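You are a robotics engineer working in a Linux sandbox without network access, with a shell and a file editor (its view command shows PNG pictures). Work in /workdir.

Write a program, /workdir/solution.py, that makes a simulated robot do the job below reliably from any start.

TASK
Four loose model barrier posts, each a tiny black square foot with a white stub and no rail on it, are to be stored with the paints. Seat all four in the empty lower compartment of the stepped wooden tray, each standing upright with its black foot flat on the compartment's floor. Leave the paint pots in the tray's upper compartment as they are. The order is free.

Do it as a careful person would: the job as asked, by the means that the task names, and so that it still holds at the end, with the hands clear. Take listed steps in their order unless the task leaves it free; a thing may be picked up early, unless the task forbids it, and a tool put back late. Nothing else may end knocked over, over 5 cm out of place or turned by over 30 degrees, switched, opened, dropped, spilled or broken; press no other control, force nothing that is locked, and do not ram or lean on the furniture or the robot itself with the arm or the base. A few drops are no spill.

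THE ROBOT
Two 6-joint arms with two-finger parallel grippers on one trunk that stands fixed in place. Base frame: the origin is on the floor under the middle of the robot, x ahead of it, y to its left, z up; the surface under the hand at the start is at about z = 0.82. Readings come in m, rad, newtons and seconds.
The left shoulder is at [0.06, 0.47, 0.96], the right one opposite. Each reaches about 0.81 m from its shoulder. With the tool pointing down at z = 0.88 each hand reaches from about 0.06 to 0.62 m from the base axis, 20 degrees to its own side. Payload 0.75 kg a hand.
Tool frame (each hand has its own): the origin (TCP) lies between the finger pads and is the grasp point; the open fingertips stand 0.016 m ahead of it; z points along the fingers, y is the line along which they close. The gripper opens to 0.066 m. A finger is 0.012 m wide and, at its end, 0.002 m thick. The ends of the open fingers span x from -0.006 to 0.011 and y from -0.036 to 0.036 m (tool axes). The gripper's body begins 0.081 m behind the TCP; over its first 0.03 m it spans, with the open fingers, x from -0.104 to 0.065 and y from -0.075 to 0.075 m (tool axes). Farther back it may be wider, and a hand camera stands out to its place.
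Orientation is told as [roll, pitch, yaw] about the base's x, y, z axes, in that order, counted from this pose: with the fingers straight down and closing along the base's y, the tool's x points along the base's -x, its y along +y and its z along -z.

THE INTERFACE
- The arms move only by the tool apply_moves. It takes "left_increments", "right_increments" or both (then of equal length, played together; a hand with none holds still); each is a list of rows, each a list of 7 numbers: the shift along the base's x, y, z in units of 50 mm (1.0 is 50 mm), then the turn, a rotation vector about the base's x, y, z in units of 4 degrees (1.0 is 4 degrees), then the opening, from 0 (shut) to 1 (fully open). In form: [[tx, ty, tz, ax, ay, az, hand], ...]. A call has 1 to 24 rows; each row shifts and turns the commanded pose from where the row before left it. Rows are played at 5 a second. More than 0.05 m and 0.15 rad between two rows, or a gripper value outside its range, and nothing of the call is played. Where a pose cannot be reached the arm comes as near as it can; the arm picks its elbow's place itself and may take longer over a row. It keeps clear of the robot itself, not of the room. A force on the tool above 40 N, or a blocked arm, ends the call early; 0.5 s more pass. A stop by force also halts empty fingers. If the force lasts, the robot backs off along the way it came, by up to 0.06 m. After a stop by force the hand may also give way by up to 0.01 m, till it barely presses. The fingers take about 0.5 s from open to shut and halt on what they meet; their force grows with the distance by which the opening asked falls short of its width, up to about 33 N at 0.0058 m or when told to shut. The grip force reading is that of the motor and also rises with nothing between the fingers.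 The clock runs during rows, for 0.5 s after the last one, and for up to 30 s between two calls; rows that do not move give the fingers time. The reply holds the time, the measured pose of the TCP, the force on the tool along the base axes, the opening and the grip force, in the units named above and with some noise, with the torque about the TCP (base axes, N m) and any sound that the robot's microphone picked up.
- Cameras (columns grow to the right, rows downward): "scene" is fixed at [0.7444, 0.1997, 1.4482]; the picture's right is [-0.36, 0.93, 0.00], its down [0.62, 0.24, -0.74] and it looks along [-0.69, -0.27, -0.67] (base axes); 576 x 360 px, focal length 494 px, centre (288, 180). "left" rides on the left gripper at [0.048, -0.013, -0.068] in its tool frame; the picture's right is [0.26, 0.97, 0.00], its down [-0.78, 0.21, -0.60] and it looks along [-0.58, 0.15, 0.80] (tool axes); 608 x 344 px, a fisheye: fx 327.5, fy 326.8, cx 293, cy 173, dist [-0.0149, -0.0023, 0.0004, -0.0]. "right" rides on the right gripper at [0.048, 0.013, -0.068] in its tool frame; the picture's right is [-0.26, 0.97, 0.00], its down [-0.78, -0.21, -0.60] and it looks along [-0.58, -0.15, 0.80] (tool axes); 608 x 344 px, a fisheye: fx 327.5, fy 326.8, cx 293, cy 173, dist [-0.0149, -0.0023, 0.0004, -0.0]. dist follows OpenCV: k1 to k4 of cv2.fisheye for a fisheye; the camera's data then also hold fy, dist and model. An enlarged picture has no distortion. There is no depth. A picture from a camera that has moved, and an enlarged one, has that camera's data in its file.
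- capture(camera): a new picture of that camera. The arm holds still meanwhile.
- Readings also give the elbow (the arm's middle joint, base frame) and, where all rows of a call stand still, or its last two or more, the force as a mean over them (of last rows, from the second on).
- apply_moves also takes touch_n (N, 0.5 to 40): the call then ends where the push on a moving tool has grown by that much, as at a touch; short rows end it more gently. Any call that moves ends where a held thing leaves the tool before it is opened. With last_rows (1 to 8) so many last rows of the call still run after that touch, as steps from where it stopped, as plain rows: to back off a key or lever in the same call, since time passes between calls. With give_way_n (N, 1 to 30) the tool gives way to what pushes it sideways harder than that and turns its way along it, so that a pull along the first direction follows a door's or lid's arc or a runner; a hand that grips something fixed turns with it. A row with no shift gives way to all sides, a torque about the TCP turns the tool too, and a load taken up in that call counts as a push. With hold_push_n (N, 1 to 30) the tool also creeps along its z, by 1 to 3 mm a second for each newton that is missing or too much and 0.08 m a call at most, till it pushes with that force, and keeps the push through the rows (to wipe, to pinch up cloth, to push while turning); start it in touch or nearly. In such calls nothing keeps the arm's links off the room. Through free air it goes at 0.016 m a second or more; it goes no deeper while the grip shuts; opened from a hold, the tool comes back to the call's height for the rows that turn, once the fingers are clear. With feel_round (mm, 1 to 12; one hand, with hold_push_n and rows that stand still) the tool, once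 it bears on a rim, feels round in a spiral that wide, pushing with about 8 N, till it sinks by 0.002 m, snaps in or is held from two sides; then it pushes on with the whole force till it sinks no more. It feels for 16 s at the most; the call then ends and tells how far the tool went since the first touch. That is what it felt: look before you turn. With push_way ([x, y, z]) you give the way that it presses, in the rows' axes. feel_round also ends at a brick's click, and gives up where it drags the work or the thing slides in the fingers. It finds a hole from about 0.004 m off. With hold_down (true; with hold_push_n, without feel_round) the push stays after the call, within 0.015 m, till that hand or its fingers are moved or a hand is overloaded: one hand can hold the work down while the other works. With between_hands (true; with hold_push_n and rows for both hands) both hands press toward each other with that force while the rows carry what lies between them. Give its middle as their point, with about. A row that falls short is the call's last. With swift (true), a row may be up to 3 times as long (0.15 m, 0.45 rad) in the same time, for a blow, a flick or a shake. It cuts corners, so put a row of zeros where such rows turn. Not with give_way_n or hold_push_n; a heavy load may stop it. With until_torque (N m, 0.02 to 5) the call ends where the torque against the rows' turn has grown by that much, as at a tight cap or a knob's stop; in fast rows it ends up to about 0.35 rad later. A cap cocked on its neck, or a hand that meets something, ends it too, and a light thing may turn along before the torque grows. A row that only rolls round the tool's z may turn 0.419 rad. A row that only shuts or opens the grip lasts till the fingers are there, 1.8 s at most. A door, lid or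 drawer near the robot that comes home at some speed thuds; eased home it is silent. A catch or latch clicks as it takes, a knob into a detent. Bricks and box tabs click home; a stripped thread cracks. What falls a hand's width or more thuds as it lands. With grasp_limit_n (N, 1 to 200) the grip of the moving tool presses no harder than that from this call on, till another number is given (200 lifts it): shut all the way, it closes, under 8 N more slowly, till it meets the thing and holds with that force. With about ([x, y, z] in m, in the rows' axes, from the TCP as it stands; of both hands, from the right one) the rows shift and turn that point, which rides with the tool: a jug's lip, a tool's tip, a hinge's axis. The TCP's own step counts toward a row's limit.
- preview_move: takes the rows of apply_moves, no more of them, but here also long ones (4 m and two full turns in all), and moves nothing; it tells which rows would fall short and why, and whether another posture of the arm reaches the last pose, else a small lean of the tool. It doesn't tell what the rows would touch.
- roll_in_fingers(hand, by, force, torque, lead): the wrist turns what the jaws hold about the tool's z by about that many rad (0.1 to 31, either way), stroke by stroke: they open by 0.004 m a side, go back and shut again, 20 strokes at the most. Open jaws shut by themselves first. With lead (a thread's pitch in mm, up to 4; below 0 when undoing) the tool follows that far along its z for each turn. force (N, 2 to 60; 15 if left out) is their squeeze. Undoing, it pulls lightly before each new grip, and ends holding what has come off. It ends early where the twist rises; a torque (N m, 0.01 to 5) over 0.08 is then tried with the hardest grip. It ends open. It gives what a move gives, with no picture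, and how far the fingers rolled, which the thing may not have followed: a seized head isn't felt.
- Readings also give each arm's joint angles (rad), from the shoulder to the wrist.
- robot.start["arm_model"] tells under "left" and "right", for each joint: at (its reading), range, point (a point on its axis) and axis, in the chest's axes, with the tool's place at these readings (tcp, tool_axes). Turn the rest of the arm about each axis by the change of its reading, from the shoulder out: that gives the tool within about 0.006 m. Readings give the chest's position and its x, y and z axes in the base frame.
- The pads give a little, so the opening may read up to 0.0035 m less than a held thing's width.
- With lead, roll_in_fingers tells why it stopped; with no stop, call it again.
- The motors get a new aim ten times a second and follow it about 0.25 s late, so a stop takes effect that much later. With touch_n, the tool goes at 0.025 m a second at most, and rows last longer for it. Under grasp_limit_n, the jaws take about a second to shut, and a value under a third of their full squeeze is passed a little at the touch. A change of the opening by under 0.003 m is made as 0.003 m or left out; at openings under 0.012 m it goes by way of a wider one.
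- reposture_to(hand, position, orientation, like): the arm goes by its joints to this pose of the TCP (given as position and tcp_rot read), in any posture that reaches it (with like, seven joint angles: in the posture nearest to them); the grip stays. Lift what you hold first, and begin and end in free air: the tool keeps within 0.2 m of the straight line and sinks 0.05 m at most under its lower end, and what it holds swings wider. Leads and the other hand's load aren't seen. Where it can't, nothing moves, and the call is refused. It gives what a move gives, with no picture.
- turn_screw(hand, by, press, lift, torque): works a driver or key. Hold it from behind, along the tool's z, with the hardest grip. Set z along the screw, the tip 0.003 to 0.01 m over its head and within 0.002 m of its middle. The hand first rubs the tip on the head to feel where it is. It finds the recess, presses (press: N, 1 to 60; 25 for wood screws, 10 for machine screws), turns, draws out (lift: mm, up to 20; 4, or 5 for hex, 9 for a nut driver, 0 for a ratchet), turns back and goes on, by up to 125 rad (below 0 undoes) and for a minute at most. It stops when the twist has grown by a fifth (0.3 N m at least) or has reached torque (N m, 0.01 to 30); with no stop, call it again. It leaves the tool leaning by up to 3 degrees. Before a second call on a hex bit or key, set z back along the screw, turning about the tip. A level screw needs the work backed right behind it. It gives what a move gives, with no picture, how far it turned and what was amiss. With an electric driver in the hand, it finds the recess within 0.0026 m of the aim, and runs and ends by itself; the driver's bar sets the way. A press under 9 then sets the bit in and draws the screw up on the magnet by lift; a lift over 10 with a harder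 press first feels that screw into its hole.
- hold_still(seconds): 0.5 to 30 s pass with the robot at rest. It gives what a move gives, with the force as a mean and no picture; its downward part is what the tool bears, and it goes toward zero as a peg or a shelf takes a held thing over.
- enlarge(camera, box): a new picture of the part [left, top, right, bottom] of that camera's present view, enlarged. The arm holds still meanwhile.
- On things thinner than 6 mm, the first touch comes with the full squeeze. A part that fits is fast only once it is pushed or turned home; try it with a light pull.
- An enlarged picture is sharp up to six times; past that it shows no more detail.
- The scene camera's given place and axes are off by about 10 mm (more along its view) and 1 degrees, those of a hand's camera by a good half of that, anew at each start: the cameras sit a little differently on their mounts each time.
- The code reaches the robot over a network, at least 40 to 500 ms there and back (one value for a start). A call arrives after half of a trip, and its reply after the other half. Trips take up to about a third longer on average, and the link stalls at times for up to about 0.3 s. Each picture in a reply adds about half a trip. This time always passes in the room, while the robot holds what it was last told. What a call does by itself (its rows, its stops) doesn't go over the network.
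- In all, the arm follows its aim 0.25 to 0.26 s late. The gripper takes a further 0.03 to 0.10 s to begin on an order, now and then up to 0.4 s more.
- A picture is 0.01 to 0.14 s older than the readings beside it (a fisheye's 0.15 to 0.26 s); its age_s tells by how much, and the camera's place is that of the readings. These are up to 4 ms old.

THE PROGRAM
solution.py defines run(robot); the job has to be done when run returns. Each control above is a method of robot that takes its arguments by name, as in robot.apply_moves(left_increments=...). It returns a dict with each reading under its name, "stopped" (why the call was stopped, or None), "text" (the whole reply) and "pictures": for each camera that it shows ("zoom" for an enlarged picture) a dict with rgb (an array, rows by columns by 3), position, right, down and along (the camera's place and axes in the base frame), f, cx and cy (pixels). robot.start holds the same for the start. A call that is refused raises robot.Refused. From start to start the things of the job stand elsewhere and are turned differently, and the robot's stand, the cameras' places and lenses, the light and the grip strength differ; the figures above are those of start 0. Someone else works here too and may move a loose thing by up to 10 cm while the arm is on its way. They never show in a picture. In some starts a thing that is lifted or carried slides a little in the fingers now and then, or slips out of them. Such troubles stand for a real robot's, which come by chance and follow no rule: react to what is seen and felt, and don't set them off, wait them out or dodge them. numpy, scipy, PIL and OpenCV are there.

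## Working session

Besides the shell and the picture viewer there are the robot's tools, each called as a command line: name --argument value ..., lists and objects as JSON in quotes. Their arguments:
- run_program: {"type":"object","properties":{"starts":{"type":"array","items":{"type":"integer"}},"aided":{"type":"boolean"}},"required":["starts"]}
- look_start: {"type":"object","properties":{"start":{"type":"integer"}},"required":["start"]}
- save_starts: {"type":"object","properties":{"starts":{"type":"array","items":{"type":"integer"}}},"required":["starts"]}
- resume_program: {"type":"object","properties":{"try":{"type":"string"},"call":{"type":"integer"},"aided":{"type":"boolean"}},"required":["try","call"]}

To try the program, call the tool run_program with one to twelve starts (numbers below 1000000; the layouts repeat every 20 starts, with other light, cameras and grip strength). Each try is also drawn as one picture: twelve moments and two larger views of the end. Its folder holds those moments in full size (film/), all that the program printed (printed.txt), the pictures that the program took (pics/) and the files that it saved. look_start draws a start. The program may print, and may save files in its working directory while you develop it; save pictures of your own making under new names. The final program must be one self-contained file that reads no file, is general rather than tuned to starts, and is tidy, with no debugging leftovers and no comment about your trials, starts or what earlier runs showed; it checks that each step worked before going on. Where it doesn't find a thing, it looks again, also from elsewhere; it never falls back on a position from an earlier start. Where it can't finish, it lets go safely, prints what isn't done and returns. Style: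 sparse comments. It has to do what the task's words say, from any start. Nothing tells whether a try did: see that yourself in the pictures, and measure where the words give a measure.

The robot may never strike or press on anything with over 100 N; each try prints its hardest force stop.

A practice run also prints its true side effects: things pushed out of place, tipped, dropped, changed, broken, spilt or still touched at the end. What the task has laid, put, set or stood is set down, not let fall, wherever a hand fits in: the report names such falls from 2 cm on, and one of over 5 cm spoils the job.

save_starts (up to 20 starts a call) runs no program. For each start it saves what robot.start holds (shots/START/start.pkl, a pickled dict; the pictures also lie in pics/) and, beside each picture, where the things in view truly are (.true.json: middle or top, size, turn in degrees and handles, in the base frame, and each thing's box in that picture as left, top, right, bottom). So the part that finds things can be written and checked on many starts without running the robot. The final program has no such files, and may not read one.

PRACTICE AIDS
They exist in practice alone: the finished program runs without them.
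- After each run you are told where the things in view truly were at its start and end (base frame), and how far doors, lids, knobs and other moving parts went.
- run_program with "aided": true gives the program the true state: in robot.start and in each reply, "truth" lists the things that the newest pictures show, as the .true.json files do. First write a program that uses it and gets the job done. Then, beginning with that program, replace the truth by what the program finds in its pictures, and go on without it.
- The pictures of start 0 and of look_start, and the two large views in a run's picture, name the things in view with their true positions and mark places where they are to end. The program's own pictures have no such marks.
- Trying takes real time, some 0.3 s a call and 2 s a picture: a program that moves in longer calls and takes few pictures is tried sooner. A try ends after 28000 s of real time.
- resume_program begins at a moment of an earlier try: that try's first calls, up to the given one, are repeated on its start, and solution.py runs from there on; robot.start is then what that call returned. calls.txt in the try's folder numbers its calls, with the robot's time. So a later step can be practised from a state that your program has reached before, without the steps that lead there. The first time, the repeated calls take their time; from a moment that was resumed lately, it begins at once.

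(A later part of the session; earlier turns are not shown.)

View /workdir/pics/show.png

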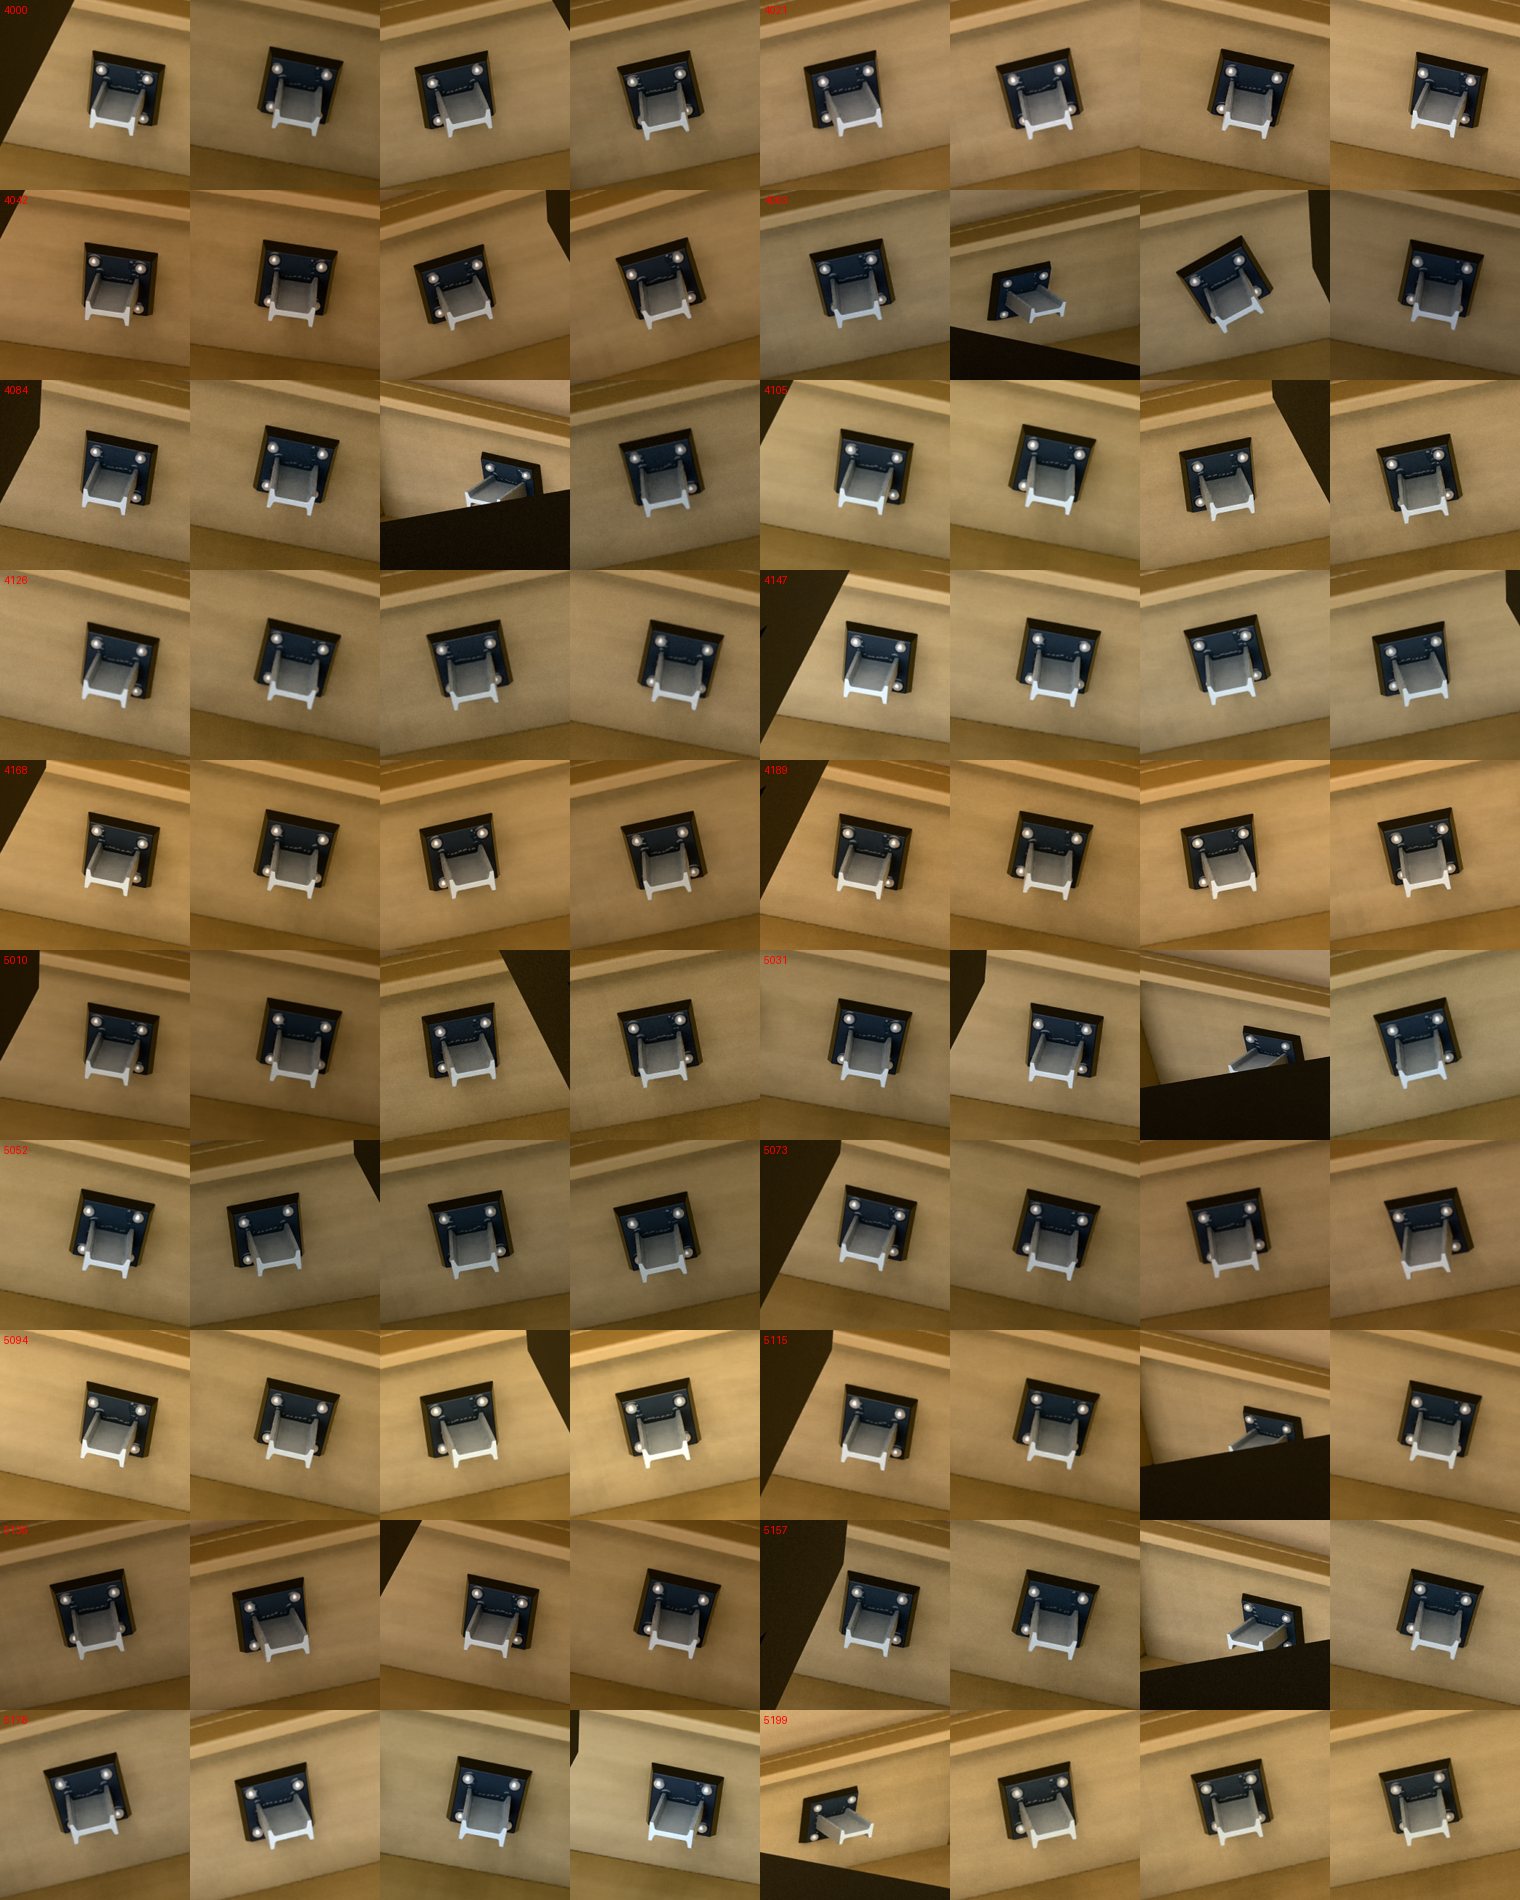

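View /workdir/pics/show2.png

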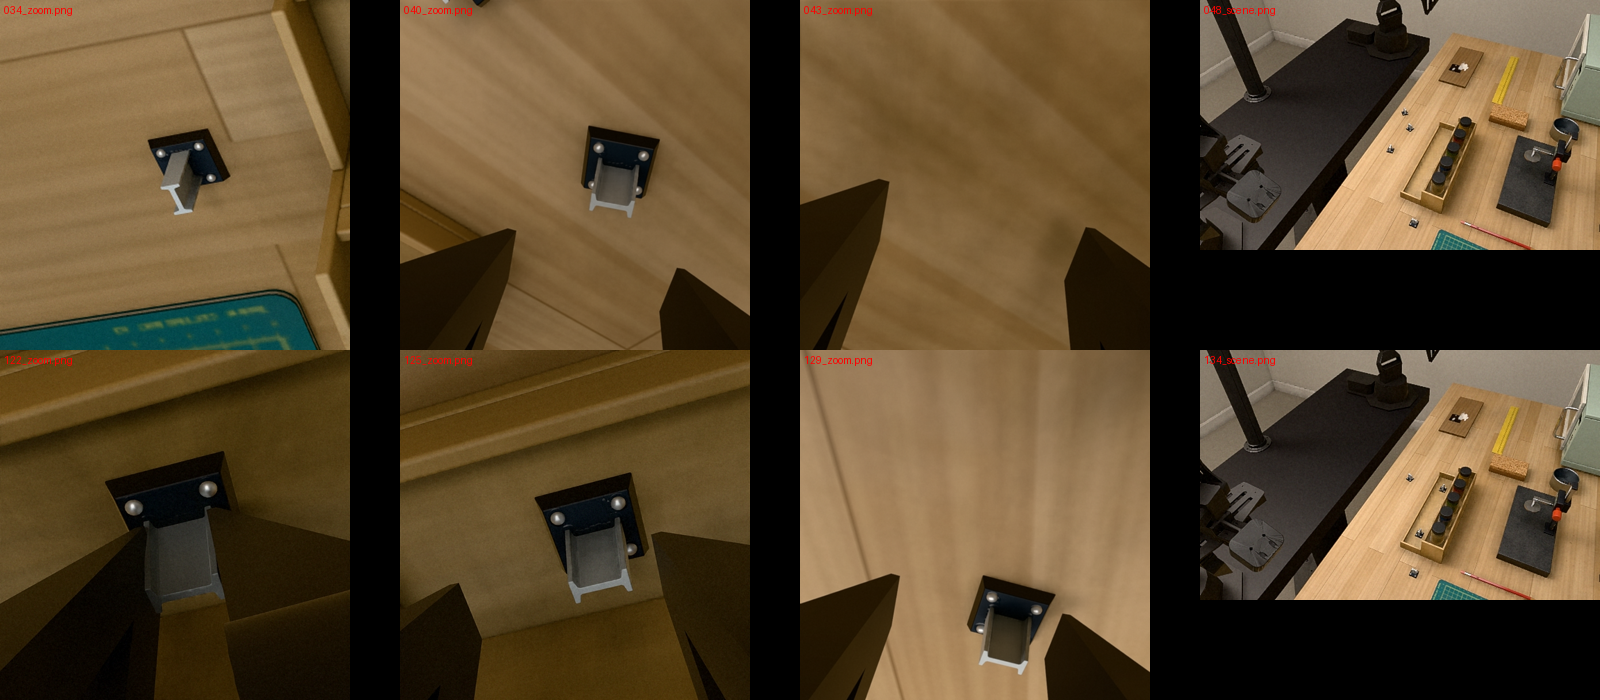

